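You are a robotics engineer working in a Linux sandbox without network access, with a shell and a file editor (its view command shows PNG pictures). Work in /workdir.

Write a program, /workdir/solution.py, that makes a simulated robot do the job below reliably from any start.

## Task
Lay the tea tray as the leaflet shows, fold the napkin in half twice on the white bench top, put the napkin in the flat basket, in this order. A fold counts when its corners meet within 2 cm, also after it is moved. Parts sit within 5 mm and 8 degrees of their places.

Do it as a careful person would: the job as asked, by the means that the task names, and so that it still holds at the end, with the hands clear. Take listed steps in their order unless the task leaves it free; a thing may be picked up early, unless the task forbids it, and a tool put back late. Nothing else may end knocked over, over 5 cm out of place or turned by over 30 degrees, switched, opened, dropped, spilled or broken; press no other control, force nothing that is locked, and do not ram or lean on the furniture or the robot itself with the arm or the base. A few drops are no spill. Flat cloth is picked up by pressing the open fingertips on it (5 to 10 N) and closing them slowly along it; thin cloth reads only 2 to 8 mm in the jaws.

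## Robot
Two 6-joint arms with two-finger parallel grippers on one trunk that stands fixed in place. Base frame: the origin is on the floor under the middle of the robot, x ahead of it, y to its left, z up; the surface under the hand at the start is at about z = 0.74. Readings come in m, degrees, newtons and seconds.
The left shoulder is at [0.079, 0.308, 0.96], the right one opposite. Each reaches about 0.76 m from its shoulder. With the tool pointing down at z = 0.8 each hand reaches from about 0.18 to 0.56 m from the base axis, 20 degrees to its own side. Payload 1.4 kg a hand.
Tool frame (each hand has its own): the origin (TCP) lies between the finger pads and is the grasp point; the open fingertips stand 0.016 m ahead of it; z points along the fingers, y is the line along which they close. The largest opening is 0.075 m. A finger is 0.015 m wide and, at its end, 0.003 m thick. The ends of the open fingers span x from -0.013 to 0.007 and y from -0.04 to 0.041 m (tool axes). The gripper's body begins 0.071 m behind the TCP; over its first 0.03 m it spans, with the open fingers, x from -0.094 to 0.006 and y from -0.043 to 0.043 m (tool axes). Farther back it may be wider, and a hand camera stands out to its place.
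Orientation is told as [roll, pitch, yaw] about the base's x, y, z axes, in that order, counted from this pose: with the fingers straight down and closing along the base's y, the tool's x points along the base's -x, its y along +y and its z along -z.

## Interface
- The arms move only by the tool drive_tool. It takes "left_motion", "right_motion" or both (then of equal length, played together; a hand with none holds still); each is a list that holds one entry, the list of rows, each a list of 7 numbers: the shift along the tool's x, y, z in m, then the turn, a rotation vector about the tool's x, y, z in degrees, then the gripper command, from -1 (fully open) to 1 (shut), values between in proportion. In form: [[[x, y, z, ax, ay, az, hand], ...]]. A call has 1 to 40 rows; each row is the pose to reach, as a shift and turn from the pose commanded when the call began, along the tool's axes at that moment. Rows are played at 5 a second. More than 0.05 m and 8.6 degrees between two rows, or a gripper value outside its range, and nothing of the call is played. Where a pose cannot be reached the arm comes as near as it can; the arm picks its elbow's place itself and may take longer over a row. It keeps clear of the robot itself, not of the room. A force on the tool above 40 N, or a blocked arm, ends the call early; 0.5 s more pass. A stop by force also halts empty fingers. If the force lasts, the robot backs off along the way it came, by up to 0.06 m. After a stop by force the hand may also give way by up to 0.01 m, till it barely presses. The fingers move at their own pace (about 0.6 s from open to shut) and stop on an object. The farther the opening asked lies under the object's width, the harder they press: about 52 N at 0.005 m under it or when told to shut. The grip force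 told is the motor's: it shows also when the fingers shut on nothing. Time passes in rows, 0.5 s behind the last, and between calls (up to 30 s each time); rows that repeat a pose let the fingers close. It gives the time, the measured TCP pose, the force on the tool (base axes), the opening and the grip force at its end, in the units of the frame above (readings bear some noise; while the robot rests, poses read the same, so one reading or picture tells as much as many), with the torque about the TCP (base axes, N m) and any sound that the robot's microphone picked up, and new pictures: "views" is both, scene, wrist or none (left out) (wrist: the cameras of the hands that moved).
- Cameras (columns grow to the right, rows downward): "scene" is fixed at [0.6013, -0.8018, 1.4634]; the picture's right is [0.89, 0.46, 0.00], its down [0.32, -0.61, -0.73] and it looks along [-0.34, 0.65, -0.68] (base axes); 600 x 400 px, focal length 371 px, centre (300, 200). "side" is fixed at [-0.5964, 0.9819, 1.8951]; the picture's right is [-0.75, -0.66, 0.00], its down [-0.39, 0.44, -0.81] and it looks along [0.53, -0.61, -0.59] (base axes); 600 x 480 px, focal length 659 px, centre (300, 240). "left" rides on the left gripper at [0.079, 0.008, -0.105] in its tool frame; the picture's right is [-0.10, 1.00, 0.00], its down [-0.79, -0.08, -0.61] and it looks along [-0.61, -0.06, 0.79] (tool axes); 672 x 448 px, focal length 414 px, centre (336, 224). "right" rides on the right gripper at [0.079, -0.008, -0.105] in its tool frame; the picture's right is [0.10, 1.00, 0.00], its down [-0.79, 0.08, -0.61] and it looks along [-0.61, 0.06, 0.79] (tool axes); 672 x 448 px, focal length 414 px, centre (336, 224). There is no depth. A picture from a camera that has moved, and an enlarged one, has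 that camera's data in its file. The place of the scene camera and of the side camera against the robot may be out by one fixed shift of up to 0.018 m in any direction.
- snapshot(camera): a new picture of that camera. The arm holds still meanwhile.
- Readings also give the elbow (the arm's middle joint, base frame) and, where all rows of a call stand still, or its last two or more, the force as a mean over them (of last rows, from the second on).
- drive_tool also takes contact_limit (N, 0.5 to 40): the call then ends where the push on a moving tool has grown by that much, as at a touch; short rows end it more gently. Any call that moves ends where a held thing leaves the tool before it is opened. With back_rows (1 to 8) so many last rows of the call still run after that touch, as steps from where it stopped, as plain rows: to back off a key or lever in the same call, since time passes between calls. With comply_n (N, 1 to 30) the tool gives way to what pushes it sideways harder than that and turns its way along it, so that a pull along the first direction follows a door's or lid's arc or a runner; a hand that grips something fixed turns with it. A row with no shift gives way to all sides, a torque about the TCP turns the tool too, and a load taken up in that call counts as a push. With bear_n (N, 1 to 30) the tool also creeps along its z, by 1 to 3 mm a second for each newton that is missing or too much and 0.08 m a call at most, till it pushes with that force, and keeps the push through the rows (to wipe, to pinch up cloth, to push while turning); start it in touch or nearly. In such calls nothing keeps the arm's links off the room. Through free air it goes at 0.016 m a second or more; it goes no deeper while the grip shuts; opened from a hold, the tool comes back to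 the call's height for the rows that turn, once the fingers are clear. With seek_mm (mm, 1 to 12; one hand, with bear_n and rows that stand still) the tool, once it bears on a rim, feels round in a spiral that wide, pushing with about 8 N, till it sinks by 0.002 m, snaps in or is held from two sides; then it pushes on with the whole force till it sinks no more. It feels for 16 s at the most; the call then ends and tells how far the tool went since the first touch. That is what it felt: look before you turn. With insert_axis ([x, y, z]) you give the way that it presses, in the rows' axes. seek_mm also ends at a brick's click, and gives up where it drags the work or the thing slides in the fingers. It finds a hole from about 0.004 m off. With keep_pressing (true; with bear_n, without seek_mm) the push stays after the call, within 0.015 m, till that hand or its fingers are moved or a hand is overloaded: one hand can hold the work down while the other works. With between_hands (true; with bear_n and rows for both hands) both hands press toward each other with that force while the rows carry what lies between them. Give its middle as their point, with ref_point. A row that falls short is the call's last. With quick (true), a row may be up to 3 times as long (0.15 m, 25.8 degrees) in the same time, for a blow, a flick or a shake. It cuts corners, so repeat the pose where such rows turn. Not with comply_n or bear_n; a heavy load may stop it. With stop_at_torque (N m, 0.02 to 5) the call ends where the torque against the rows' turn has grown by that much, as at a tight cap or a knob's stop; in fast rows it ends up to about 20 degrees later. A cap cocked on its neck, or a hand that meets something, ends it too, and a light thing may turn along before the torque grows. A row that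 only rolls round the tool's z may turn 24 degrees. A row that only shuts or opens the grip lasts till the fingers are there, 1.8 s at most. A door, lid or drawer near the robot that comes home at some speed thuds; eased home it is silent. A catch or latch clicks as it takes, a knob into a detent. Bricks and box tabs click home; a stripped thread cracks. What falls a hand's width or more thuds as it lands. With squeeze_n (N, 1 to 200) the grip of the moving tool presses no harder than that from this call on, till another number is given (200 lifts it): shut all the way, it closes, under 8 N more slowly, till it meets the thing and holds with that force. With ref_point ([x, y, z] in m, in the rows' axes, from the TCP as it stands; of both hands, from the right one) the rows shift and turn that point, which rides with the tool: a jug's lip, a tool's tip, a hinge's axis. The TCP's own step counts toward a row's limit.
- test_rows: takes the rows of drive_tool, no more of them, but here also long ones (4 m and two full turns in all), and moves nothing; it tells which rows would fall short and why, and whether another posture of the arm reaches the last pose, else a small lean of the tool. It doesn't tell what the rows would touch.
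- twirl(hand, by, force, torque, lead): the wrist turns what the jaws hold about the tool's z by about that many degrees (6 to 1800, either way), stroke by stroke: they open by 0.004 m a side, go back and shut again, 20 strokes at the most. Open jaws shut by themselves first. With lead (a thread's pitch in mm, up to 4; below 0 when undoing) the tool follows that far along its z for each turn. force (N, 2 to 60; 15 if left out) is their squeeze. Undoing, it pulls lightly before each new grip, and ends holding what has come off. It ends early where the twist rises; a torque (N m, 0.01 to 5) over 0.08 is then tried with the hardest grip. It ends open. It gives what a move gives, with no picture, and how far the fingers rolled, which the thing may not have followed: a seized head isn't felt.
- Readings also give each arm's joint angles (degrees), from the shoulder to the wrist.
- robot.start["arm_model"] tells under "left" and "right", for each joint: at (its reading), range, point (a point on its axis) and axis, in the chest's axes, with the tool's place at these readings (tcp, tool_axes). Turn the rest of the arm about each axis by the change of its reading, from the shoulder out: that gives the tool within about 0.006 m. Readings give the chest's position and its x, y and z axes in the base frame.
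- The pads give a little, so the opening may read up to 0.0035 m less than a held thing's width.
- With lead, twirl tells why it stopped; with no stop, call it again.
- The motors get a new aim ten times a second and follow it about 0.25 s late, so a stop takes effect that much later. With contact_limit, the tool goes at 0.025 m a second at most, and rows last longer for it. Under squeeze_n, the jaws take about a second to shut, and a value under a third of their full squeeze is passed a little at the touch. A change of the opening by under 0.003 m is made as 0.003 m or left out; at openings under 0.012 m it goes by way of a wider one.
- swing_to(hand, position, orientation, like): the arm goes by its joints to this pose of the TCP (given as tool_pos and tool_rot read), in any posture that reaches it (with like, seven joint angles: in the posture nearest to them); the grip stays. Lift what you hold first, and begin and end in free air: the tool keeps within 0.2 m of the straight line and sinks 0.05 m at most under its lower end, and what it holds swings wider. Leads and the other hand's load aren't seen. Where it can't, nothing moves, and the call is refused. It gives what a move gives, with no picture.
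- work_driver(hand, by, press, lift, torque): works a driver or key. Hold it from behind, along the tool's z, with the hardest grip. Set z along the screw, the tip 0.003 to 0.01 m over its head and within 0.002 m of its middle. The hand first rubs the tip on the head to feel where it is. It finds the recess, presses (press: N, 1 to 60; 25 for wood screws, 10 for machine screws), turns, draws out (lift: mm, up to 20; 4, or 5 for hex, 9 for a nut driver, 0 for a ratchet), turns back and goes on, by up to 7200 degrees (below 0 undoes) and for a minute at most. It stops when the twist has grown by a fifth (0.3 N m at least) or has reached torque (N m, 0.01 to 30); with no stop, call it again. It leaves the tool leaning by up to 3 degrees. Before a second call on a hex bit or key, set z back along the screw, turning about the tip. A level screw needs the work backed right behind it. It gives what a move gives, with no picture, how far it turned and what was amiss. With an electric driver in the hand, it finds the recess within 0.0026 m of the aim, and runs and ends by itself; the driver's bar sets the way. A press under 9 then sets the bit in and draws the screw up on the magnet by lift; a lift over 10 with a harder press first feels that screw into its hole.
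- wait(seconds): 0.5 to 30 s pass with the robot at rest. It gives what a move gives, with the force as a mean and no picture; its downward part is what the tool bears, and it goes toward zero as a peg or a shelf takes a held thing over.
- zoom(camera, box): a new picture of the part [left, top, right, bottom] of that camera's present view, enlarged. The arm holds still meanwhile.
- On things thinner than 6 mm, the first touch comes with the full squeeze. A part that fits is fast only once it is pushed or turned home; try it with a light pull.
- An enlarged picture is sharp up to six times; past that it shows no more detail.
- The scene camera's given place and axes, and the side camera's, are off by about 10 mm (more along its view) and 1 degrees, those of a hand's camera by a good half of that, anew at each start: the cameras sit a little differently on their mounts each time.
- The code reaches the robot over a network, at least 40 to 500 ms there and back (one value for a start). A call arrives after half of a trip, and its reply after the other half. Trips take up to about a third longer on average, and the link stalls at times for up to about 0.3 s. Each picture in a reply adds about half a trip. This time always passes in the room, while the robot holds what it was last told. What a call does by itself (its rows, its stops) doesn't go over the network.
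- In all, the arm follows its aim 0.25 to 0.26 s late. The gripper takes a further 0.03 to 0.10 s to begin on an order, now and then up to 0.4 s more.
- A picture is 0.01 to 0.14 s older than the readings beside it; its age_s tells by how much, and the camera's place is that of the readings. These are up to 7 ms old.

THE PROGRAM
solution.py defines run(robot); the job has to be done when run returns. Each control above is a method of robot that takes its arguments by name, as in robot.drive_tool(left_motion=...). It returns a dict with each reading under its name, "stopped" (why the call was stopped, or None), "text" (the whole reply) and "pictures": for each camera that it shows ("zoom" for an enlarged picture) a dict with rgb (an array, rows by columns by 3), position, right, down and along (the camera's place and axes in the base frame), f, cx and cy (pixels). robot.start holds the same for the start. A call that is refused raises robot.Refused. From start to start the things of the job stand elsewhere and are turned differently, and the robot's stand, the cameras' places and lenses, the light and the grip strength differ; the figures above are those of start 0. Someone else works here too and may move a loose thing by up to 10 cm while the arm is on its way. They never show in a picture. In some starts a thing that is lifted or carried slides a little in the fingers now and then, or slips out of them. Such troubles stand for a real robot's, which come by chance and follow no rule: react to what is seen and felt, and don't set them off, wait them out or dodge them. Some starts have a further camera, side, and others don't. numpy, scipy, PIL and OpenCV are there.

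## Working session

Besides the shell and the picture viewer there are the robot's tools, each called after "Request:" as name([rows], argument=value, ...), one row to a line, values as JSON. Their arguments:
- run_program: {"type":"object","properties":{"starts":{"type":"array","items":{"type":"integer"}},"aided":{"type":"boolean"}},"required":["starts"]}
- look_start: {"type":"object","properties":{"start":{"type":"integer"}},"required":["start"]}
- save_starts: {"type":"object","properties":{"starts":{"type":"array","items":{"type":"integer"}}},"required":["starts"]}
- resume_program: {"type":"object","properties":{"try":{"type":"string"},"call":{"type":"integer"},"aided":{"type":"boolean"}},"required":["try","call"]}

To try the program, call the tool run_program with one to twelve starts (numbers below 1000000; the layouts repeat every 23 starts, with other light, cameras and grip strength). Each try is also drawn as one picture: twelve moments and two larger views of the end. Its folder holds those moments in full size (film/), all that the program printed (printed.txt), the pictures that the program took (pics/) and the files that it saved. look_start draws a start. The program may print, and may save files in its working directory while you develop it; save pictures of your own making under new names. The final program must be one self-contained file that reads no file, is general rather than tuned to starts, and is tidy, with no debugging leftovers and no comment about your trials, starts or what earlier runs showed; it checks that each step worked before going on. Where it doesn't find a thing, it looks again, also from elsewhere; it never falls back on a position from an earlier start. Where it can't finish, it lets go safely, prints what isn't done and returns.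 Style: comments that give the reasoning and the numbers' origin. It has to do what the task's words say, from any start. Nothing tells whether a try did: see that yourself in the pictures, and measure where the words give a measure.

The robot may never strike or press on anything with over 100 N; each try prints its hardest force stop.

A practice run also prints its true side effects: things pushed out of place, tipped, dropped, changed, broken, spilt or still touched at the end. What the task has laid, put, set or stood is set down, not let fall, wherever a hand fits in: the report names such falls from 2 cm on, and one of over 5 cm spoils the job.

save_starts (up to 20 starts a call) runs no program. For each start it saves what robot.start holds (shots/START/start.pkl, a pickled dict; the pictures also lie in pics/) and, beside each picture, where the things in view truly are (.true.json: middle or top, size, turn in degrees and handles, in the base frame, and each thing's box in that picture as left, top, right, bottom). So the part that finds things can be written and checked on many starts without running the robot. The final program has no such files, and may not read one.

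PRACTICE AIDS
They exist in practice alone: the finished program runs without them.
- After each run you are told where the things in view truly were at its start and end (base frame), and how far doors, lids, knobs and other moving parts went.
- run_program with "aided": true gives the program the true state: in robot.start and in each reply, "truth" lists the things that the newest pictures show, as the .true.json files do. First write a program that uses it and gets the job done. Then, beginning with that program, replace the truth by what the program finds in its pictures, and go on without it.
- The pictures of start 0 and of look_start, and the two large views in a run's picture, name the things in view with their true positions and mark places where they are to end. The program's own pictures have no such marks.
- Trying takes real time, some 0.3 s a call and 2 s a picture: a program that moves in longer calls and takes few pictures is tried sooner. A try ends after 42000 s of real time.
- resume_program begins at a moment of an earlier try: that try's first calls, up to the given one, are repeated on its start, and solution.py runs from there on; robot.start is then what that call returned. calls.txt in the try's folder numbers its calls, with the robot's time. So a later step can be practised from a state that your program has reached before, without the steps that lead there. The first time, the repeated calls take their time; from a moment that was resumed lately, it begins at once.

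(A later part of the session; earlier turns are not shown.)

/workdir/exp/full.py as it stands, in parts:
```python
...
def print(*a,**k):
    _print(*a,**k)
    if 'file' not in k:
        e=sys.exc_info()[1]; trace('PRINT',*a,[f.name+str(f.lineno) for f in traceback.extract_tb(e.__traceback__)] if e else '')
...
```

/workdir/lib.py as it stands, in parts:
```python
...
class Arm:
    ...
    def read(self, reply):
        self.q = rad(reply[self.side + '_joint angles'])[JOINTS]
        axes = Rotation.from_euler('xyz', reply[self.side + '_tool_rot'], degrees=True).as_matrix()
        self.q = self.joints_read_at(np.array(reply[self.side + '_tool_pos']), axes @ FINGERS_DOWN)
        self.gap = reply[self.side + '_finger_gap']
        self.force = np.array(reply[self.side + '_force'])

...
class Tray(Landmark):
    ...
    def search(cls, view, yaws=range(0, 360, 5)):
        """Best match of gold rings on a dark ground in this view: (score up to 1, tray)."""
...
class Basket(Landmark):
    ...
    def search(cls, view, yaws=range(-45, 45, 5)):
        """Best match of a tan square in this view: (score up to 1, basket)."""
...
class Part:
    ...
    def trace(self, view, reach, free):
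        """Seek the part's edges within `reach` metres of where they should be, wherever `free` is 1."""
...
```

```bash
cd /workdir && sed -n '/into the basket/,$p' old/src_044/85_folds.py; diff old/src_046/85_folds.py src/85_folds.py | head -150
```

```text
    """Where the second fold is best made: in easy reach, and so that the packet can be drawn into the basket."""
    planner = Planner(room)
    return best_sheet(room.basket.place[1] + np.arange(0.22, 0.46, 0.02),
                      lambda sheet: crowding(room, (-50, 185), (-15, 170), sheet) + detour(room, sheet),
                      [partial(plan, planner) for plan in (plan_stow, plan_near_pick, plan_lay)])


def second_fold(room, attempt):
    """Fold the strip to a packet that has its crease on the right, toward the basket."""
    left, right = room.body.arms
    was_moved(room, room.basket)
    strip, spot = room.cloth.near_left(room.napkin.way), lay_spot(room)
    probe('strip', strip)
    stages = plan_lay(Planner(room), spot).stages
    take_end(room, strip, attempt)
    room.napkin = spot.moved(76, 64)
    move(room, stages[:1], 0.012)
    move(room, stages[:1], rows=5)
    probe('over', spot)
    move(room, stages[1:4])
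    probe('drawn', spot)
    move(room, stages[4:7])
    probe('apex', spot)
    # Halfway back the left hand's camera sees the lower corner, and the rest of the way is aimed at that.
    move(room, stages[7:9], 0.01)
    lower = expected = spot.at(*LOWER_CORNER)
    for _ in range(3):
        lower, sure = flat_corner(room, room.body.look(left), lower, spot.v - spot.u)
        if sure:
            break
        move(room, [[pinch.shifted(lower - expected) for pinch in stages[8]]], 0.008)
    # The corner that shows is that of the outer of two layers; the aim is halfway between theirs.
    lower = lower + 0.0035 * spot.u
    lower = probe('lower', spot, lower, 0)
    lower = lower - 0.003 * spot.v
    move(room, [[pinch.shifted(lower - expected) for pinch in stage] for stage in stages[8:] + stages[-1:]], 0.008)
    probe('down', spot)
    change_jaws(room, [right.pinch.opened(0.016)], 0.02)
    move(room, [[right.pinch.shifted(0.006 * UP - 0.035 * spot.v)]], 0.008)
    last = left.pinch._replace(tips=at_height(lower - left.pinch.axes @ BITE, BENCH + 0.009))
    move(room, [[last]] * 2, 0.006)
    probe('low', spot)
    let_go(room, [last])
    move(room, [raised([left.pinch], 0.03)])


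# ---------------------------------------------------------------- into the basket
#
# Hung from one pinch the packet would fall open. So it is drawn along the bench by its crease, which keeps
# the layers trailing in line, and over the basket's rim.

# The grip is near the closed corner, where it drags no layer over another: mm in from the crease and from the near side.
PACKET_GAP, BITE_DEPTH, BITE_ALONG = 0.064, 15, 40
# Held off its middle, the packet trails square to the basket when it is drawn this many degrees aslant.
SLANT = 26
# Rows (v, z, lean) in the lane.
INTO_BASKET = [(199, 50, 40), (144, 52, 40), (64, 48, 35), (14, 36, 28), (0, 10, 25)]


def basket_sheet(room):
    """The frame in the basket's middle whose v leads out over its left side."""
    return Sheet(room.basket.place, np.pi / 2 + wrapped(4 * room.basket.yaw) / 4)


def lane(room):
    """The frame where the pinch is to end for the packet to lie in the basket's middle; v leads back along its way."""
    square = basket_sheet(room)
    return Sheet(square.at(BITE_ALONG - 83, BITE_DEPTH - 79), square.way - rad(SLANT))


def detour(room, packet):
    """What it costs that the packet has too short a run to swing into the lane."""
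    aside, run, _ = lane(room).local(packet.at(152 - BITE_DEPTH, BITE_ALONG))
    return max(0, abs(aside) - 0.6 * (run - INTO_BASKET[0][0])) / 20


def plan_stow(planner, packet, limit=np.inf, crease=152):
    right, way_in, leeway = planner.room.body.right, lane(planner.room), ((), (-10, 10), (10, 20, -10, -20), ())
    grip = packet.pinch(right, crease - BITE_DEPTH, BITE_ALONG, 1, 90, 35, 0, 90)
    stations = [Station(grip, ((), (), (10, -10, -20), ()), PACKET_GAP, partial(crease_company, PACKET_GAP)),
                Station(packet.pinch(right, crease - BITE_DEPTH + 8, BITE_ALONG, 22, 90, 35, 0, 90), leeway)]
    stations += [Station(way_in.pinch(right, 0, v, z, SLANT, lean, 0, 90), leeway) for v, z, lean in INTO_BASKET]
    return planner.arrange([[station] for station in stations], limit)


def stow(room, attempt):
    """Draw the packet into the basket."""
    was_moved(room, room.basket)
    packet = room.cloth.near_left(room.napkin.way)
    crease = packet.local(room.cloth.hem(packet.at(100, BITE_ALONG), packet.u))[0]
    probe('packet', packet, crease)
    stages = plan_stow(Planner(room), packet, crease=crease).stages
    if not stages:
        raise Trouble('the right hand does not reach the crease of the napkin')
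    room.park(room.body.left)
    take_crease(room, deeper(stages[0][0], attempt), PACKET_GAP, run_up=True)
    probe('gripped', packet)
    move(room, stages[1:2], 0.008)
    move(room, stages[2:3], 0.01)
    check_cloth(stages[2])
    room.napkin = Sheet(room.basket.place, basket_sheet(room).way - np.pi / 2)
    probe('entry', basket_sheet(room))
    move(room, stages[3:-1])
    move(room, stages[-1:], 0.008)
    probe('in', basket_sheet(room))
    let_go(room, stages[-1], 0.04)
76c76,79
<     """Where the strip is best laid: in easy reach for both folds."""
---
>     """Where the strip is best laid: in easy reach for this fold and, unless sliding it comes cheaper, for the next."""
>     def pick_or_slide(strip, limit):
>         # The cloth may come to lie 15 mm nearer to the trunk than it was meant to.
>         return Plan(min(plan_pick(planner, strip.moved(0, -15), min(limit, DEAREST_PICK)).cost, SLIDE_PRICE), None)
78c81
<                       [partial(plan_near_pick, planner), partial(plan_first_fold, planner, line, half)])
---
>                       [pick_or_slide, partial(plan_first_fold, planner, line, half)])
116,118c119,120
< # Price, leeway of the grip on the crease, leeway of the grip on the corner.
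< PICK_LEEWAYS = [(0, ((10, -10, -20), (8, -6), (), ()), ((20,), (10, -10), (), ())),
<                 (5, ((10, 20), (8,), (10, 20, 30), ()), ((20, -20, 40), (10, -10, -20), (), ()))]
---
> # These grips are delicate and leave the arms little leeway; where they cost too much, the strip is slid elsewhere first.
> DEAREST_PICK, SLIDE_PRICE = 9, 16
136d137
<     """The two grips are delicate, so they get their wider leeway only where the tea set leaves no other choice."""
137a139,140
>     crease = Station(strip.pinch(right, 19, 14, 1, 0, 20, -10, -90), ((10, -10, -20), (8, -6), (), ()),
>                      CREASE_GAP, partial(crease_company, CREASE_GAP))
139a143
>     grip = Station(corner.shifted(-corner.axes @ BITE), ((20,), (10, -10), (), ()), FIN_GAP, fin_company)
142,149c146,147
<     for price, crease_leeway, corner_leeway in PICK_LEEWAYS:
<         crease = Station(strip.pinch(right, 19, 14, 1, 0, 20, -10, -90), crease_leeway, CREASE_GAP, partial(crease_company, CREASE_GAP))
<         grip = Station(corner.shifted(-corner.axes @ BITE), corner_leeway, FIN_GAP, fin_company)
<         plan = planner.arrange([[crease], [lifts[0]], [lifts[1]], [grip, lifts[2]], rise, hanging(planner.room, strip, 40, 200),
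<                                 hanging(planner.room, strip, 20, HANG_HEIGHT)], limit - price)
<         if plan.stages:
<             return plan._replace(cost=plan.cost + price)
<     return NO_PLAN
---
>     return planner.arrange([[crease], [lifts[0]], [lifts[1]], [grip, lifts[2]], rise, hanging(planner.room, strip, 40, 200),
>                             hanging(planner.room, strip, 20, HANG_HEIGHT)], limit)
152,154c150,188
< def plan_near_pick(planner, strip, limit):
<     """The cloth may come to lie 15 mm nearer to the trunk than it was meant to."""
<     return plan_pick(planner, strip.moved(0, -15), limit)
---
> def plan_slide(planner, strip, goal, limit=np.inf):
>     """Both shut hands lean on the strip's centre line, pointing away from their shoulders, and go with it."""
>     def station(sheet, arm, u):
>         way = np.degrees(arm.bearing(strip.at(u, 74))[0] - strip.way)
>         return Station(sheet.pinch(arm, u, 74, 0, way, 15, 0, 0), ((20, -20, 40, -40), (-10, 10, 20), (), ()),
>                        company=lambda pinch: raised([pinch], 0.05))
>     return planner.arrange([[station(sheet, arm, u) for arm, u in zip(planner.gauges, (55, 245))]
>                             for sheet in (strip, strip.halfway(goal), goal)], limit)
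> 
> 
> def slide_strip(room, strip):
>     """Slide the strip to where its end is easy to take. Pressed by two fingertips, both layers go along."""
>     planner = Planner(room)
> 
>     def price(goal):
>         return 20 * apart(goal.origin, strip.origin) + sum(crowding(room, (0, 305), (0, 150), sheet) for sheet in (goal, strip.halfway(goal)))
>     # It may end a centimetre short of its goal, or beyond it.
>     picks = [lambda goal, limit, by=by: plan_pick(planner, goal.moved(by, by), limit) for by in (-7, 7)]
>     goal = best_sheet(room.basket.place[1] + np.arange(0.22, 0.46, 0.02), price, picks + [partial(plan_slide, planner, strip)])
>     stages = plan_slide(planner, strip, goal).stages
>     for arm in room.body.arms:
>         room.park(arm)
>     pushes = lean_on(room, stages[0], 0.0, 7)
>     room.napkin = goal.moved(152, 74)
>     move(room, stages[1:] + stages[-1:], 0.008, pushes=pushes)
>     probe('slid', goal)
>     unpress(room, stages[-1], pushes)
>     move(room, [raised(stages[-1], 0.05)], 0.008)
>     room.park(room.body.left)
> 
> 
> def handy_strip(room):
>     """The frame of the strip, once it lies where its end can be taken."""
>     strip = room.cloth.near_left(room.napkin.way)
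>     if not plan_pick(Planner(room), strip, DEAREST_PICK).stages:
>         probe('slide', strip)
>         slide_strip(room, strip)
>         find_napkin(room, FOLDED_EDGE)
>     return room.cloth.near_left(room.napkin.way)
170a205,206
>     if room.gauge(grip.arm, alone=True, touching=True)(grip.reached(grip.arm.goal), FIN_GAP) < -0.004:
>         raise Trouble('there is no room for the left hand at the corner')
234c270
<                       [partial(plan, planner) for plan in (plan_stow, plan_near_pick, plan_lay)])
---
>                       [partial(plan_stow, planner), partial(plan_lay, planner)])
241c277
<     strip, spot = room.cloth.near_left(room.napkin.way), lay_spot(room)
---
>     strip, spot = handy_strip(room), lay_spot(room)
282,283c318
< PACKET_GAP, BITE_DEPTH, BITE_ALONG = 0.064, 15, 40
< PILE = 3.5
---
> BITE_DEPTH, BITE_ALONG, PIN_GAP = 16, 40, 0.07
306a342,347
> def scoop_company(grip):
>     """The wide open hand with its lower fingertip just under the crease, beside it, and above that."""
>     under, beside = (grip.opened(FULL_GAP).shifted(-back * flat(grip.way)) for back in (0.01, 0.036))
>     return [under, beside, beside.shifted(0.04 * UP)]
> 
> 
308c349,351
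<     right, way_in, leeway = planner.room.body.right, lane(planner.room), ((), (-10, 10), (10, 20, -10, -20), ())
---
>     (left, right), way_in, leeway = planner.gauges, lane(planner.room), ((), (-10, 10), (10, 20, -10, -20), ())
>     pin = Station(packet.pinch(left, 40, 72, 0, -90, 30, 0, 0), ((15, -15, 30, -30), (-10, 10), (), ()), PIN_GAP,
>                   lambda pinch: raised([pinch], 0.04))
310,353c353,384
<     stations = [Station(grip, ((), (), (10, -10, -20), ()), PACKET_GAP, partial(crease_company, PACKET_GAP)),
<                 Station(packet.pinch(right, crease - BITE_DEPTH + 8, BITE_ALONG, 22, 90, 35, 0, 90), leeway)]
<     stations += [Station(way_in.pinch(right, u, v, z, SLANT, lean, 0, 90), leeway) for u, v, z, lean in INTO_BASKET]
<     return planner.arrange([[station] for station in stations], limit)
< 
< 
< def unpress(room, pinches, pushes):
<     move(room, [pinches], rows=3, pushes={arm: np.linspace(push, 0, 4)[1:] for arm, push in pushes.items()})
< 
< 
< def stroke(room, start, ways, force):
<     """Draw the shut fingertips over the cloth, pressing on it."""
<     arm, pushes = start.arm, lean_on(room, [start], 0.0, force)
<     probe('down', PROBE[0])
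<     for way in ways:
<         aim = end = start.shifted(way)
<         # Friction bends the soft wrist back, so the aim is led on till the fingertips are there.
<         for _ in range(3):
<             move(room, [[aim]], 0.005, pushes=pushes)
<             lag = at_height(end.tips - arm.tips(), 0)
<             trace('lag', lag * 1e3, arm.force)
<             if np.linalg.norm(lag) < 0.002:
<                 break
<             aim = aim.shifted(lag)
<         probe('low', PROBE[0])
<     here = end.shifted(-lag)
<     move(room, [[here]], rows=2, pushes=pushes)
<     unpress(room, [here], pushes)
<     move(room, [raised([here], 0.04)], 0.008)
< 
< 
< def fencing(fence, gap):
<     """The hand, open this far, that has its outer fingertip at the fence's place on the bench and the inner one on the packet."""
<     return fence._replace(lean=-np.arcsin(PILE / 1000 / gap)).opened(gap)
< 
< 
< def jog(room, fence, gap, travel, force):
<     pushes = lean_on(room, [fencing(fence, gap)], gap, force)
<     probe('down', PROBE[0])
```

```bash
cd /workdir && cat > t126.py <<'E'
import glob,re,sys,numpy as np
def parse(l):
    v=[list(map(int,m.split(','))) for m in re.findall(r'\[(-?\d+,-?\d+,-?\d+)\]',l)]
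    return np.array(v[:4],float),np.array(v[4]),int(re.search(r'MAX (\d+)',l)[1]),l.split('MAX')[1].split()[2]
def f(P): 
    b,t=P[0]-P[1],P[3]-P[2]; o=P[2]-P[1]
    return '%3d,%3d|%3d,%3d|%3d,%3d'%(b[0],b[1],t[0],t[1],o[0],o[1])
print('cols: L1-L2 | L4-L3 | L3-L2   (u,v; packet frame)')
for run in sys.argv[1:]:
  for d in sorted(glob.glob(f'runs/{run}_start*')):
    g={}
    for l in open(d+'/trace.txt'):
        w=l.split()
        if len(w)>1 and 'MAX' in l:
            if w[1]=='packet' and 'in' not in g: g={k:v for k,v in g.items() if k=='low'}
            if w[1]=='basket' or 'in' not in g: g[w[1]]=parse(l)
    if 'packet' not in g: continue
    row=d[5:].replace('_start','/')
    for k in('low','packet','gripped','basket'):
        if k in g:
            P,at,m,gap=g[k]
            if k=='basket': P=np.c_[-P[:,1],P[:,0],P[:,2]]
            row+=f'  {k[:3]} {f(P)} m{m:2d}'+(f' g{gap}' if k=='gripped' else '')
    print(row)
E
python3 t126.py 047 046 044 043 042 041
```

```text
cols: L1-L2 | L4-L3 | L3-L2   (u,v; packet frame)
047/211  low  15,  1|  3, -9| -3,  2 m25  pac  15,  2| 11, -6|-19,  0 m33  gri  15,  1| 13, -7|-20, -1 m35 g3.0  bas  16,  2|  7, -8|-21,  5 m37
047/236  low   5, -4|  7, -7| -2, -3 m22  pac   5, -4| 15, -1|-10,  0 m15  gri   3, -4| 17, -3| -8,  2 m17 g2.9  bas   1, -2| 21, -2| -7,  2 m21
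047/239  low   9, 20|  0,-12| 22, 32 m43  pac   0, 24|  3, -7| -5, 29 m29  gri  -6, 28| 10, -4|-12, 44 m46 g2.6  bas  14, 35| 14,  1| 16,-20 m57
047/245  low  10,  3|  6,-11|  4,  0 m23  pac  10,  4| 12, -5| -3,  1 m13  gri   9,  3| 21, -9| -3, -3 m23 g2.6  bas   3,  0| 28, -6| -5, -5 m28
047/247  low  17,  7| -1,-11| 10,  6 m22  pac  18,  6|  4, -8|-15, -5 m42  gri  18,  6| 10, -6|-24, -8 m45 g2.9  bas  16,  2| 11, -6|-16, -2 m32
047/248  low   9,  0|  1,-11| 11,  9 m20  pac   9, -2|  5,-10| -5,  2 m19  gri  10, -1| 12, -9| -7,  1 m18 g2.6  bas   9,  2| 24, -2| -7,  4 m25
047/251  low   8,  0|  3, -9| -2,  3 m19  pac   8,  0| 10, -5|-13,  0 m20  gri   7,  0| 15, -8|-13,  0 m20 g2.5  bas   0, -1| 22, -2| -9, -1 m22
047/252  low   8,  1|  4,-11|  6,  5 m19  pac   7,  1|  9, -8|-12,  2 m18  gri   7,  0| 16,-10|-11,  1 m19 g2.2  bas   9, -3| 27, -5| -6, 12 m27
047/254  low   8,  1|  4,-11|  6,  9 m18  pac   9,  2| 11, -7|  0, 11 m13  bas   6,  6| 13,  0| -6,  9 m13
047/256  low  11,  0|  1,-12|  6,  2 m22  pac  12,  0| 10, -9| -9,  2 m21  gri  11,  1| 11,-13|-11,  2 m21 g2.4  bas  17, -4| 12,-11|-11,  2 m28
047/261  low  14,  5|  8,-13|  1,  8 m20  pac  14,  5|  9, -9| -1, 10 m15  gri  13,  5|  9, -9|  3,  8 m14 g2.5  bas   2,  1| 16,-11| -1,  5 m18
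047/263  low  43, -4|  5,-12|  4,  4 m43  pac  43,  1| 11, -9| -3,  4 m45  gri  44, -1| 16,-11| -2,  0 m45 g3.1  bas   3, -1| 22, -5| -2, -7 m23
046/209  low   2, -5| 14, -5|-10,  1 m15  pac   6, -6| 15, -2| -6,  6 m17  gri   6, -7| 20, -3| -7,  5 m20 g11.0  bas  10,  0| 22, -2| -4,  5 m22
046/210  low   5,  1|  7,  0| -2,  1 m15  pac   5,  1|  8, -7| -3,  5 m11  gri   4,  1| 11, -9| -3,  2 m15 g2.5  bas   0, -1| 13, -7| -3, -4 m14
046/212  low   8,  1|  4,-10|  0,  0 m20  pac   8,  1| 10, -8| -7,  3 m14
046/230  low   2,  2|  2,-11| -2,  4 m11  pac   5,  3|  4,-11| -4,  4 m11  gri   5,  3| 10, -9| -5, -3 m15 g3.0  bas   4,  1| 11, -7| -5,  1 m13
046/232  low   6, -1|  3,-12|  3,  3 m18  pac   6,  0| 10, -9|-10,  3 m17  gri   7, -1| 11, -7|-11,  2 m18 g1.7  bas  11,  3| 19, -6|-13, -1 m24
046/235  low   3,  0|  7, -4|-11,  2 m14  pac   5, -1|  8, -4| -8,  3 m13  gri   6,  0| 33, -2| -9,  1 m33 g2.2  bas   6,  0| 38, -1| -8,  8 m37
046/239  low   4, -2|  2,-12|  5,  7 m17  pac   4, -2|  8, -9| -6,  7 m13  gri   5, -2| 27, -8| -8,  3 m28 g2.2  bas   5, -1| 35, -8| -4, 10 m36
046/242  low   5,  0|  7, -2| -8,  1 m12  pac   5, -1|  9, -7| -9,  2 m13  gri   3, -3| 22, -9| -9, -2 m23 g2.0  bas   4,  0| 26, -8| -7,  0 m27
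046/245  pac   2, -3| 28, -7| -3,  9 m29  gri   3, -3| 28, -9| -3, 10 m29 g2.0  bas   5, -1| 35, -3| -2, 14 m35
046/247  low   5, -1|  5, -1| -7,  1 m15  pac   5,  0|  3, -7| -6,  7 m13  gri   5,  3| 17, -9| -7,  7 m19 g1.8  bas   8,  5| 38,  1| -7, 11 m38
046/250  pac   6, -6| 15, -4| -6,  3 m16  gri   8, -6| 29, -4| -8,  5 m29 g2.4  bas   5, -3| 38, -7| -6,  7 m38
044/230  low -10, 10| 14,  9| -6,  1 m29  pac  -9, 12| 23, 12|-15,  2 m25  gri  -9, 10| 25, 10|-14,  2 m26 g1.8  bas  -9, 20| 28, 16|-12,  2 m31
044/232  low  -2, 11|  2,-19|  4, 20 m23  pac  -1, 11|  1,-15|  6, 26 m26  gri   1, 12|  3,-17| 10, 27 m28 g1.7  bas   2, 10| 20, -8|  7, 21 m29
044/235  low  10,  0|  4,-10| -3, -3 m25  pac   9,  1| 13, -7|-11,  1 m20  gri  10,  0| 12, -8|-11,  2 m20 g0.7  bas   9,  5| 15, -1|-10, -4 m21
044/236  low   7, -1|  5,-14|  0,  5 m20  pac   9,  0| 11, -8| -4,  8 m15  bas   8,  4| 14, -2| -7,  5 m14
044/239  low   1,  0|  9, -7|  9, 10 m22  pac   1,  1|  3, -9|  8, 12 m14  gri   1,  1| 13,-12|  3,  7 m18 g2.0  bas   1,  1| 28, -6|  0,  1 m28
044/250  low   5, -2|  3,-12|  6,  9 m20  pac   5, -2|  7, -8| -2, 11 m14  gri   5,  1| 19, -9| -2, 14 m21 g1.7  bas   6,  0| 44,  0| -3,  8 m44
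043/100  low  -2, -1| 21, -5| -2,  3 m22  pac  -2,  0| 20, -4| -3,  4 m20  gri  -3, -1| 21, -5| -3,  3 m21 g2.7
043/101  low   4,  1|  4, -9|  4, 12 m12  pac   4,  1|  3, -7|  4, 11 m11  gri   4,  1|  4, -9|  4, 12 m12 g2.5
043/102  low   5,  2|  6, -9| -5, 10 m13  pac   5,  1|  5, -9| -5,  8 m13  gri   6,  2|  8,-10| -5, 10 m13 g0.0  bas   4,  1| 12, -7|-10, 11 m16
043/103  low   7, -4| 10, -6| -2,  5 m12  pac   8, -3| 10, -7| -3,  5 m13  gri   7, -3| 17, -7| -2,  7 m18 g1.6  bas   4, -2| 32, -5|  0,  8 m32
043/104  low   3,  0|  7, -6| -5,  3 m10  pac   4,  0|  7, -8| -5,  4 m10  gri   4,  0| 10, -7| -5,  4 m12 g1.8
043/106  low   3, -1|  7, -9| -1,  3 m11  pac   2, -1|  8, -9| -3,  3 m11  gri   1, -1|  9, -8| -3,  2 m11 g2.6
043/107  low  16,  3| 10, -7| -3, 10 m20  pac  16,  3|  9, -6| -2,  9 m19  gri  17,  4|  9, -7| -3, 11 m20 g1.8  bas  15,  2|  8,-10| -2, 12 m19
043/108  low   3, -2|  7, -8| -3,  7 m10  pac   3, -2|  8, -8| -3,  7 m11  gri   4, -1| 10, -9| -3,  9 m12 g2.1
043/109  low   6, -2|  8, -8|  1,  7 m11  pac   6, -2|  9, -8|  0,  7 m11  gri   6, -3| 11, -7|  1,  7 m13 g2.2  bas   7,  0| 10,-12| 19,  0 m31
043/111  low  10,  1|  8, -8| -5,  0 m15  pac  10,  1|  7, -8| -6,  0 m15  gri   9,  2|  9, -6| -5, -2 m14 g2.4  bas   7,  0|  9, -9| 18, -5 m30
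043/112  low   0, -4|  8,-10| -2, -1 m12  pac  -1, -3|  7,-10| -3, -1 m12  gri   1, -1| 10, -9| -3, -1 m13 g2.3  bas  -1, -1| 16, -8| -3, -1 m18
043/21  low   6,  0|  9, -5|  1,  6 m10  pac   5,  0|  8, -5| -1,  5 m 9  gri   6,  0| 11, -5|  1,  7 m12 g2.0
042/207  low   5,  0|  9, -8| -3, 10 m19  pac   6,  0|  8,-10| -9, 11 m18  gri   7,  2| 33,-10|-10, 10 m35 g3.2  bas   9,  1| 45, -3| -7,  9 m45
042/209  low   3,  0|  1,-12|  4,  2 m20  pac   3, -1|  6,-11| -9,  4 m13  gri   3,  0| 11,-10|-11, -7 m17 g2.4  bas   0,  0| 16, -7| -8,-11 m19
042/210  low   4,  1|  6,-10|  5,  9 m21  pac   3,  1|  9, -7| -2, 11 m11  gri   5,  0| 11, -9| -2,  4 m14 g2.6  bas   3,  0| 16, -6|  3, -1 m20
042/211  low   9,  2|  1,-16| 11, 11 m23  pac   8,  2| 10,-12| -3, 13 m15  gri   7,  4| 23, -9| -5, 10 m24 g1.8  bas   0,  5| 25,  0|  0,  6 m31
042/212  low  -2,  3|  6, -7| -2, 12 m15  pac   0,  3|  4, -9|  0, 15 m15  gri   0,  4|  9,-10| -5,  3 m14 g2.2  bas   0,  4| 24, -4| -4,  4 m24
```

```bash
cd /workdir && cat t124.py; ls runs/047_start252/ | head; ls runs/047_start252/pics | tail -22; cat exp/full.py; cat exp/devlog.py | head -80
```

```text
import sys
from dev_util import *
# crop round the napkin: t124.py cols RUN/start/n,n
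cols=int(sys.argv[1]); ims=[];lab=[]
for spec in sys.argv[2:]:
    run,s,ns=spec.split('/'); L=loadlog(f'{run}_start{s}')
    for n in map(int,ns.split(',')):
        e=[e for e in L['log'] if e['r'].get('pictures') and e['n']<=n][-1]; im=pic(e)['rgb'][::-1,::-1]
        f=im.astype(float); red=((f[...,0]>1.7*f[...,1])&(f[...,0]>1.5*f[...,2])&(f[...,0]>50)&(f[...,2]>.8*f[...,1])).astype(np.uint8)
        red=cv2.morphologyEx(red,cv2.MORPH_CLOSE,np.ones((15,15))); k,lb,st,c=cv2.connectedComponentsWithStats(red)
        i=1+st[1:,4].argmax(); x,y,w,h=st[i,:4]; m=max(w,h)//2+15; cx,cy=x+w//2,y+h//2
        im=cv2.getRectSubPix(np.ascontiguousarray(im),(2*m,2*m),(float(cx),float(cy)))
        im=(255*(np.clip(im/np.percentile(im,97),0,1))**.7).astype(np.uint8)
        ims.append(cv2.resize(im,(400,400),interpolation=cv2.INTER_CUBIC)); lab.append(f"{s} {e['n']}")
sheet(ims,cols,'v/a.png',lab)
calls.txt
film
film.png
log.pkl
pics
printed.txt
solution.py
trace.txt
567_right.json
567_right.png
569_right.json
569_right.png
575_right.json
575_right.png
577_right.json
577_right.png
579_right.json
579_right.png
581_right.json
581_right.png
583_right.json
583_right.png
585_right.json
585_right.png
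588_right.json
588_right.png
594_right.json
594_right.png
596_right.json
596_right.png

import os,traceback
_run,_Room,_lay,_survey,_fold,_away=run,Room,lay_tray,survey,fold_napkin,put_napkin_away
class Room(_Room):
    def __init__(s,b): _Room.__init__(s,b); ROOM[0]=s
def _timed(name,f):
    def g(room):
        LOG[0].tag=name; trace('=====',name,'clock',round(LOG[0].last['clock']),'real',round(time.time()-T0)); f(room)
    return g
survey,lay_tray,fold_napkin,put_napkin_away=[_timed(n,f) for n,f in(('survey',_survey),('tray',_lay),('fold',_fold),('away',_away))]
_print=print
def print(*a,**k):
    _print(*a,**k)
    if 'file' not in k:
        e=sys.exc_info()[1]; trace('PRINT',*a,[f.name+str(f.lineno) for f in traceback.extract_tb(e.__traceback__)] if e else '')
def run(robot):
    global T0
    T0=time.time(); robot=LOG[0]=Logged(robot); TRUST[0]=1e9; PICS[0]=False
    try: _run(robot); probe('basket',basket_sheet(ROOM[0])) if ROOM[0].basket else 0
    except Exception: trace(traceback.format_exc()); _print('CRASH')
    finally: trace('===== end','clock',round(robot.last['clock']),'real',round(time.time()-T0)); save_room(robot,ROOM[0])
import pickle, time
class Logged:
    """dev only: records every call"""
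    def __init__(s,robot):
        s.__dict__.update(r=robot,start=robot.start,Refused=robot.Refused,log=[],tag='',last=robot.start,truth={})
    def __getattr__(s,n):
        f=getattr(s.r,n)
        def call(**k):
            r=f(**k)
            if 'clock' in r: s.last=r
            rec={a:b for a,b in r.items() if a!='pictures'}
            rec['pictures']={c:dict({a:b for a,b in p.items() if a!='rgb'},png=cv2.imencode('.png',np.asarray(p['rgb']))[1]) for c,p in r.get('pictures',{}).items()}
            s.log.append(dict(n=len(s.log)+1,call=n,args=k,tag=s.tag,r=rec))
            room=globals().get('ROOM',[None])[0]
            if room and n=='snapshot': s.log[-1]['state']=dict(parts=[(p.kind.name,p.place,p.axes) for p in room.parts],shift=[a.shift for a in room.body.arms],white=[a.white for a in room.body.arms],marks=[t and (*t.place[:2],t.yaw) for t in (room.tray,room.basket)])
            return r
        return call
    def extra(s): return [l for l in s.last['text'].split('\n') if not l.startswith(('left_','right_','chest','clock','left joints','right joints'))]
    def save(s,**k): pickle.dump(dict(start=s.start,log=s.log,**k),open('log.pkl','wb'))
LOG=[None]
def trace(*a):
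    r=LOG[0]; print(len(r.log) if r else '',*[np.array2string(x,precision=3,suppress_small=True,separator=',').replace(' ','') if isinstance(x,np.ndarray) else x for x in a],file=TRACE)
    if r and a[0] in('HOP',): r.tag=a[1]
import sys,io
TRACE=open('trace.txt','w',buffering=1)

def save_room(robot,room):
    robot.save(cal={a.side:(a.offset,a.shift,a.mount,a.mount_axes) for a in room.body.arms},marks=[t and (*t.place[:2],t.yaw) for t in (room.tray,room.basket)])
```

```bash
cd /workdir && for s in 247 252 263 239 211 261; do grep -E " (lower|packet|gripped|unmoved) " runs/047_start$s/trace.txt | tail -5 | cut -c1-12 | tr '\n' ' '; echo $s; done; python3 t124.py 4 047/252/449,461,480 047/247/600 2>&1 | tail -1
```

```text
434 unmoved  448 gripped  468 packet [ 484 packet [ 500 packet [ 247
465 unmoved  482 gripped  502 packet [ 520 packet [ 538 packet [ 252
425 unmoved  452 lower [2 464 packet [ 468 unmoved  487 gripped  263
376 unmoved  404 lower [1 416 packet [ 420 unmoved  436 gripped  239
508 lower [4 522 packet [ 526 unmoved  542 gripped  562 packet [ 211
459 unmoved  491 lower [1 505 packet [ 509 unmoved  526 gripped  261
```

```bash
cd /workdir && python3 t124.py 4 047/252/461,465 047/247/430,434 047/263/464,468 047/239/416,420 047/261/505,509 047/211/522,526
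```

```text
(no output)
```

View /workdir/v/a.png

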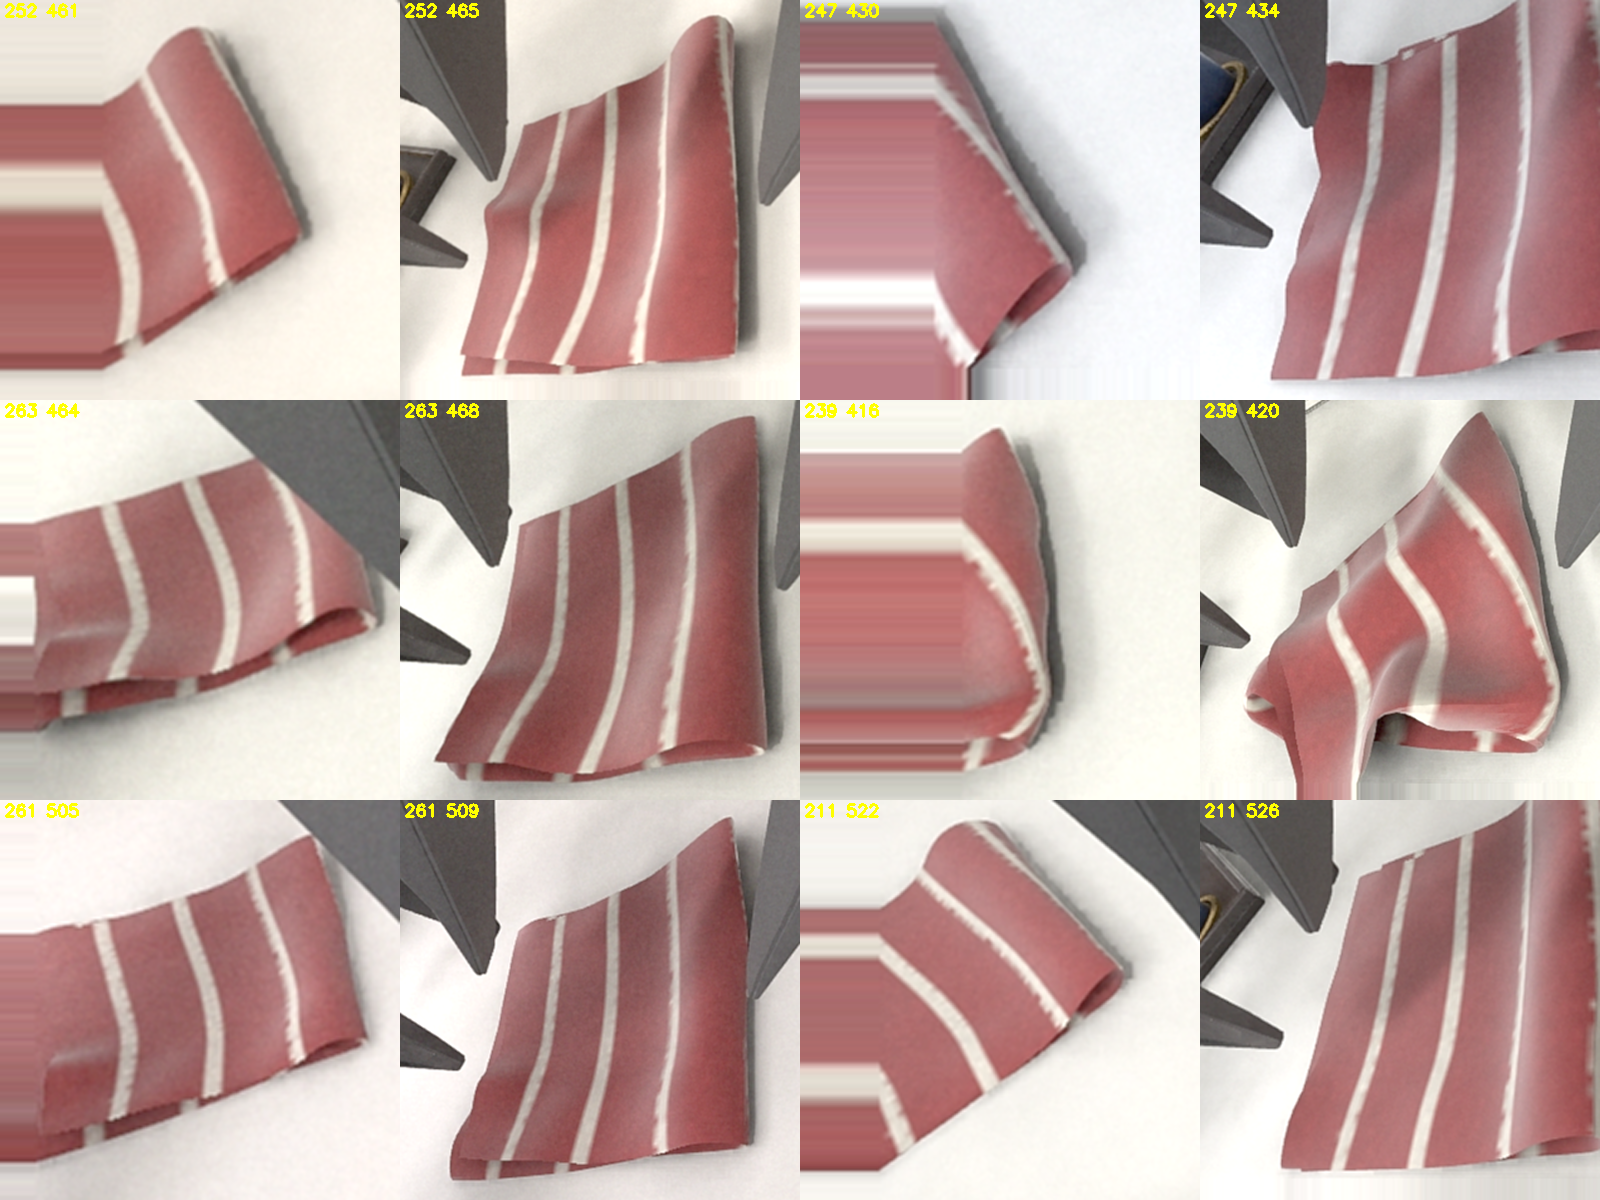

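```bash
cd /workdir && cat > t127.py <<'E'
import glob,sys,re,numpy as np
def P(l): return np.array([eval(x) for x in re.findall(r'\[-?\d+,-?\d+,-?\d+\]',l)])
for run in sys.argv[1:]:
  for d in sorted(glob.glob(f'runs/{run}_start*')):
    try: T=open(d+'/trace.txt').read().split('\n')
    except Exception: continue
    g={}; sh=[]; slid=''
    for l in T:
        w=l.split()
        if len(w)>2 and w[1]=='SHEET' and 'hang' not in g: sh.append(w)
        if len(w)>2 and w[1]=='slid': slid='S'
        if len(w)>2 and w[1]=='CLOTH' and 'strip' not in g: cl=w
        if len(w)>2 and w[1] in('strip','fin','hang','over','drawn','apex','lower','low','packet') and 'packet' not in g and len(P(l))>=4: g[w[1]]=P(l)
    if 'packet' not in g or 'strip' not in g: continue
    f=lambda v:','.join('%d'%x for x in v)
    b=lambda k:g[k][0]-g[k][1]; m=lambda k:g[k][:2].mean(0)
    print(d[5:].replace('_start','/'),slid or ' ','strip',cl[3][1:12],'%3s'%cl[4],'spot',sh[-1][2][1:12],'%3s'%sh[-1][3],'| s',f(b('strip')[:2]),'hang',f(m('hang')),'d',f(b('hang')),'over',f(m('over')),'d',f(b('over')),'drawn',f(m('drawn')[:2]),'d',f(b('drawn')[:2]),'apex',f(m('apex')[:2]),'low',f(g['low'][4][:2]) if 'low' in g else '','pk',f(b('packet')[:2]),'o',f((g['packet'][2]-g['packet'][1])[:2]))
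E
python3 t127.py 047 046 045
```

```text
047/211   strip 0.465,-0.10   7 spot 0.34,-0.066  32 | s 4,2 hang 23,130,22 d 5,-11,-6 over -40,127,24 d 23,-12,-7 drawn -14,126 d 20,-3 apex -6,130 low -6,125 pk 15,2 o -19,0
047/236 S strip 0.442,0.083  28 spot 0.32,0.067,  32 | s 4,4 hang 34,122,27 d 7,-13,-10 over -45,122,27 d 11,-12,-9 drawn -22,118 d 5,-7 apex -20,121 low -16,120 pk 5,-4 o -10,0
047/239 S strip 0.489,-0.15  25 spot 0.34,-0.101  24 | s 2,3 hang 34,124,34 d 2,10,-3 over -62,118,33 d 4,10,-5 drawn 10,128 d 16,16 apex 8,123 low 11,126 pk 0,24 o -5,29
047/245 S strip 0.493,-0.02  38 spot 0.34,0.088,  24 | s 3,6 hang 53,132,36 d 17,1,-5 over -45,136,35 d 21,6,-3 drawn 14,147 d 8,-1 apex 7,153 low 5,146 pk 10,4 o -3,1
047/247   strip 0.402,-0.17   7 spot 0.32,-0.106  24 | s 2,3 hang 39,139,34 d 33,14,1 over -31,133,35 d 19,-10,-4 drawn -6,131 d 21,5 apex 0,137 low -5,129 pk 18,6 o -15,-5
047/248 S strip 0.544,-0.13  31 spot 0.34,-0.137  32 | s 3,3 hang 7,110,18 d 5,2,-5 over -55,106,17 d 6,-3,-6 drawn -20,111 d 8,-2 apex -25,114 low -20,112 pk 9,-2 o -5,2
047/251 S strip 0.507,-0.04  25 spot 0.3,-0.05,0  40 | s 3,4 hang 67,122,34 d 4,-4,-6 over -38,120,33 d 4,-2,-6 drawn -6,126 d 10,-3 apex -9,131 low -6,125 pk 8,0 o -13,0
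047/252   strip 0.422,-0.10  15 spot 0.32,-0.045  24 | s 4,3 hang 49,132,31 d 16,-9,-7 over -41,125,30 d 0,-5,-7 drawn -3,135 d 8,-2 apex -4,139 low -2,135 pk 7,1 o -12,2
047/254   strip 0.403,-0.06   8 spot 0.3,-0.039,  40 | s 3,3 hang 45,139,33 d 31,-8,-6 over -26,121,32 d 5,-2,-8 drawn -3,136 d 8,-1 apex -9,140 low -8,134 pk 8,0 o 0,10
047/256 S strip 0.492,-0.03  22 spot 0.32,0.014,  24 | s 3,3 hang 48,127,28 d 12,-6,-5 over -35,125,28 d 3,-5,-6 drawn -12,120 d 15,-5 apex -15,124 low -12,118 pk 12,0 o -9,2
047/261   strip 0.46,-0.144  22 spot 0.32,0.021,  32 | s 4,2 hang 20,130,23 d 5,3,-5 over -56,125,26 d 13,6,-5 drawn 13,151 d 17,3 apex 7,153 low 6,148 pk 14,5 o -1,10
047/263   strip 0.422,-0.08  23 spot 0.32,-0.005  32 | s 3,5 hang 44,127,28 d 12,-1,-7 over -32,123,27 d 11,3,-6 drawn -8,134 d 43,-12 apex 0,140 low -7,136 pk 43,1 o -3,4
046/209   strip 0.437,0.015  21 spot 0.32,0.03,0  32 | s 4,1 hang 28,130,24 d 11,-11,-9 over -41,126,26 d -4,-8,-10 drawn -12,130 d 5,-10 apex -18,134 low -17,131 pk 6,-7 o -5,7
046/210   strip 0.426,-0.08  39 spot 0.3,-0.008,  24 | s 5,2 hang 43,116,23 d 20,-4,-6 over -28,131,28 d 8,-2,-7 drawn 0,130 d 4,0 apex -7,136 low -5,130 pk 5,1 o -3,5
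046/212   strip 0.421,-0.07  15 spot 0.32,-0.015  32 | s 3,5 hang 33,134,28 d 36,-3,-5 over -44,127,26 d 21,-4,-5 drawn -23,123 d 11,0 apex -22,125 low -17,120 pk 7,0 o -7,2
046/230   strip 0.401,-0.17   9 spot 0.3,-0.055,  32 | s 2,4 hang 50,137,29 d 29,-9,-4 over -16,118,32 d 4,-2,-5 drawn -6,142 d 7,0 apex -9,144 low -13,138 pk 7,1 o -3,2
046/232   strip 0.438,0.013  21 spot 0.32,0.028,  32 | s 4,2 hang 39,140,30 d 9,-3,-7 over -35,123,27 d 6,-6,-8 drawn -17,137 d 7,-2 apex -18,141 low -16,137 pk 6,0 o -10,3
046/235   strip 0.403,-0.06   8 spot 0.32,-0.015  32 | s 3,5 hang 43,128,27 d 29,-11,-5 over -37,121,27 d 0,-7,-7 drawn -11,119 d 5,-4 apex -16,125 low -11,120 pk 4,-2 o -6,0
046/239   strip 0.402,-0.15   7 spot 0.32,-0.102  24 | s 3,3 hang 7,116,22 d 8,4,-5 over -61,117,20 d 8,-2,-7 drawn -9,116 d 4,-3 apex -15,125 low -14,121 pk 4,-2 o -6,8
046/242   strip 0.403,-0.07   7 spot 0.32,-0.02,  32 | s 3,2 hang 36,129,28 d 10,-7,-6 over -41,120,26 d 10,-9,-8 drawn -22,120 d 5,-5 apex -21,123 low -15,121 pk 5,-3 o -9,-2
046/245   strip 0.472,0.002  30 spot 0.32,0.068,  32 | s 4,2 hang 10,115,19 d 17,3,-9 over -54,113,20 d 12,-1,-8 drawn -29,123 d 3,-4 apex -24,123 low  pk 3,-4 o -2,10
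046/247   strip 0.404,-0.17   7 spot 0.32,-0.088  24 | s 1,6 hang 36,153,44 d 47,14,-1 over -40,123,30 d 8,15,-3 drawn -2,118 d 19,16 apex -5,142 low -7,136 pk 7,5 o -4,4
046/250   strip 0.419,-0.15  14 spot 0.32,-0.088  24 | s 6,0 hang 12,116,18 d 31,-1,-9 over -56,112,18 d 14,-8,-9 drawn -27,112 d -1,-21 apex -27,114 low  pk 6,-6 o -6,3
045/210   strip 0.425,-0.08  38 spot 0.3,-0.021,  24 | s 5,2 hang 62,121,29 d 7,-3,-7 over -14,125,31 d 7,0,-7 drawn -1,132 d 2,0 apex -3,142 low -2,138 pk 2,0 o -3,6
045/211   strip 0.438,-0.10  31 spot 0.32,-0.013  32 | s 15,-3 hang 17,123,22 d 15,-5,-18 over -51,122,18 d 24,1,-16 drawn -19,129 d -10,-12 apex -21,128 low -15,127 pk -7,-11 o -6,4
045/230   strip 0.403,-0.17   9 spot 0.3,-0.055,  32 | s 2,4 hang 26,143,31 d 22,21,-1 over -60,134,35 d 11,28,-3 drawn -10,129 d 20,26 apex -5,144 low -3,143 pk 11,21 o 15,25
045/232   strip 0.44,0.01,0  22 spot 0.32,0.021,  32 | s 1,5 hang 36,135,27 d 25,-7,-5 over -27,128,29 d 4,-7,-6 drawn -18,135 d 4,-3 apex -18,139 low -17,134 pk 4,-2 o -10,4
045/235   strip 0.4,-0.069,  14 spot 0.3,-0.015,  24 | s 3,4 hang 37,124,24 d 27,-11,-8 over -39,120,24 d 2,-8,-7 drawn -20,117 d 5,-7 apex -21,118 low -13,116 pk 5,-4 o -6,0
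045/239   strip 0.401,-0.15   7 spot 0.32,-0.102  24 | s 2,1 hang 11,117,24 d 9,4,-5 over -62,117,22 d 8,1,-5 drawn -9,124 d -1,-1 apex -14,128 low -12,128 pk 0,-1 o -5,10
045/242   strip 0.404,-0.07   8 spot 0.32,-0.02,  32 | s 3,4 hang 28,120,23 d 46,7,0 over -49,125,29 d 38,9,0 drawn -9,127 d 9,2 apex -11,129 low -9,122 pk 8,2 o -1,7
045/245   strip 0.478,0.014  23 spot 0.32,0.048,  40 | s 4,4 hang 28,125,31 d 7,0,-5 over -36,124,34 d 29,-3,-6 drawn -5,130 d 3,0 apex -8,134 low -6,127 pk 5,0 o -11,2
045/247   strip 0.403,-0.17   7 spot 0.32,-0.088  24 | s 1,3 hang 25,148,41 d 64,12,-5 over -43,131,30 d 23,11,-5 drawn -1,133 d 2,3 apex 3,149 low 3,142 pk 4,5 o -1,5
045/250   strip 0.421,-0.15  13 spot 0.32,-0.088  24 | s 4,1 hang 8,114,17 d 16,-1,-9 over -54,115,19 d 15,-3,-8 drawn -28,118 d -2,-9 apex -21,122 low -15,121 pk -1,-7 o -3,6
```

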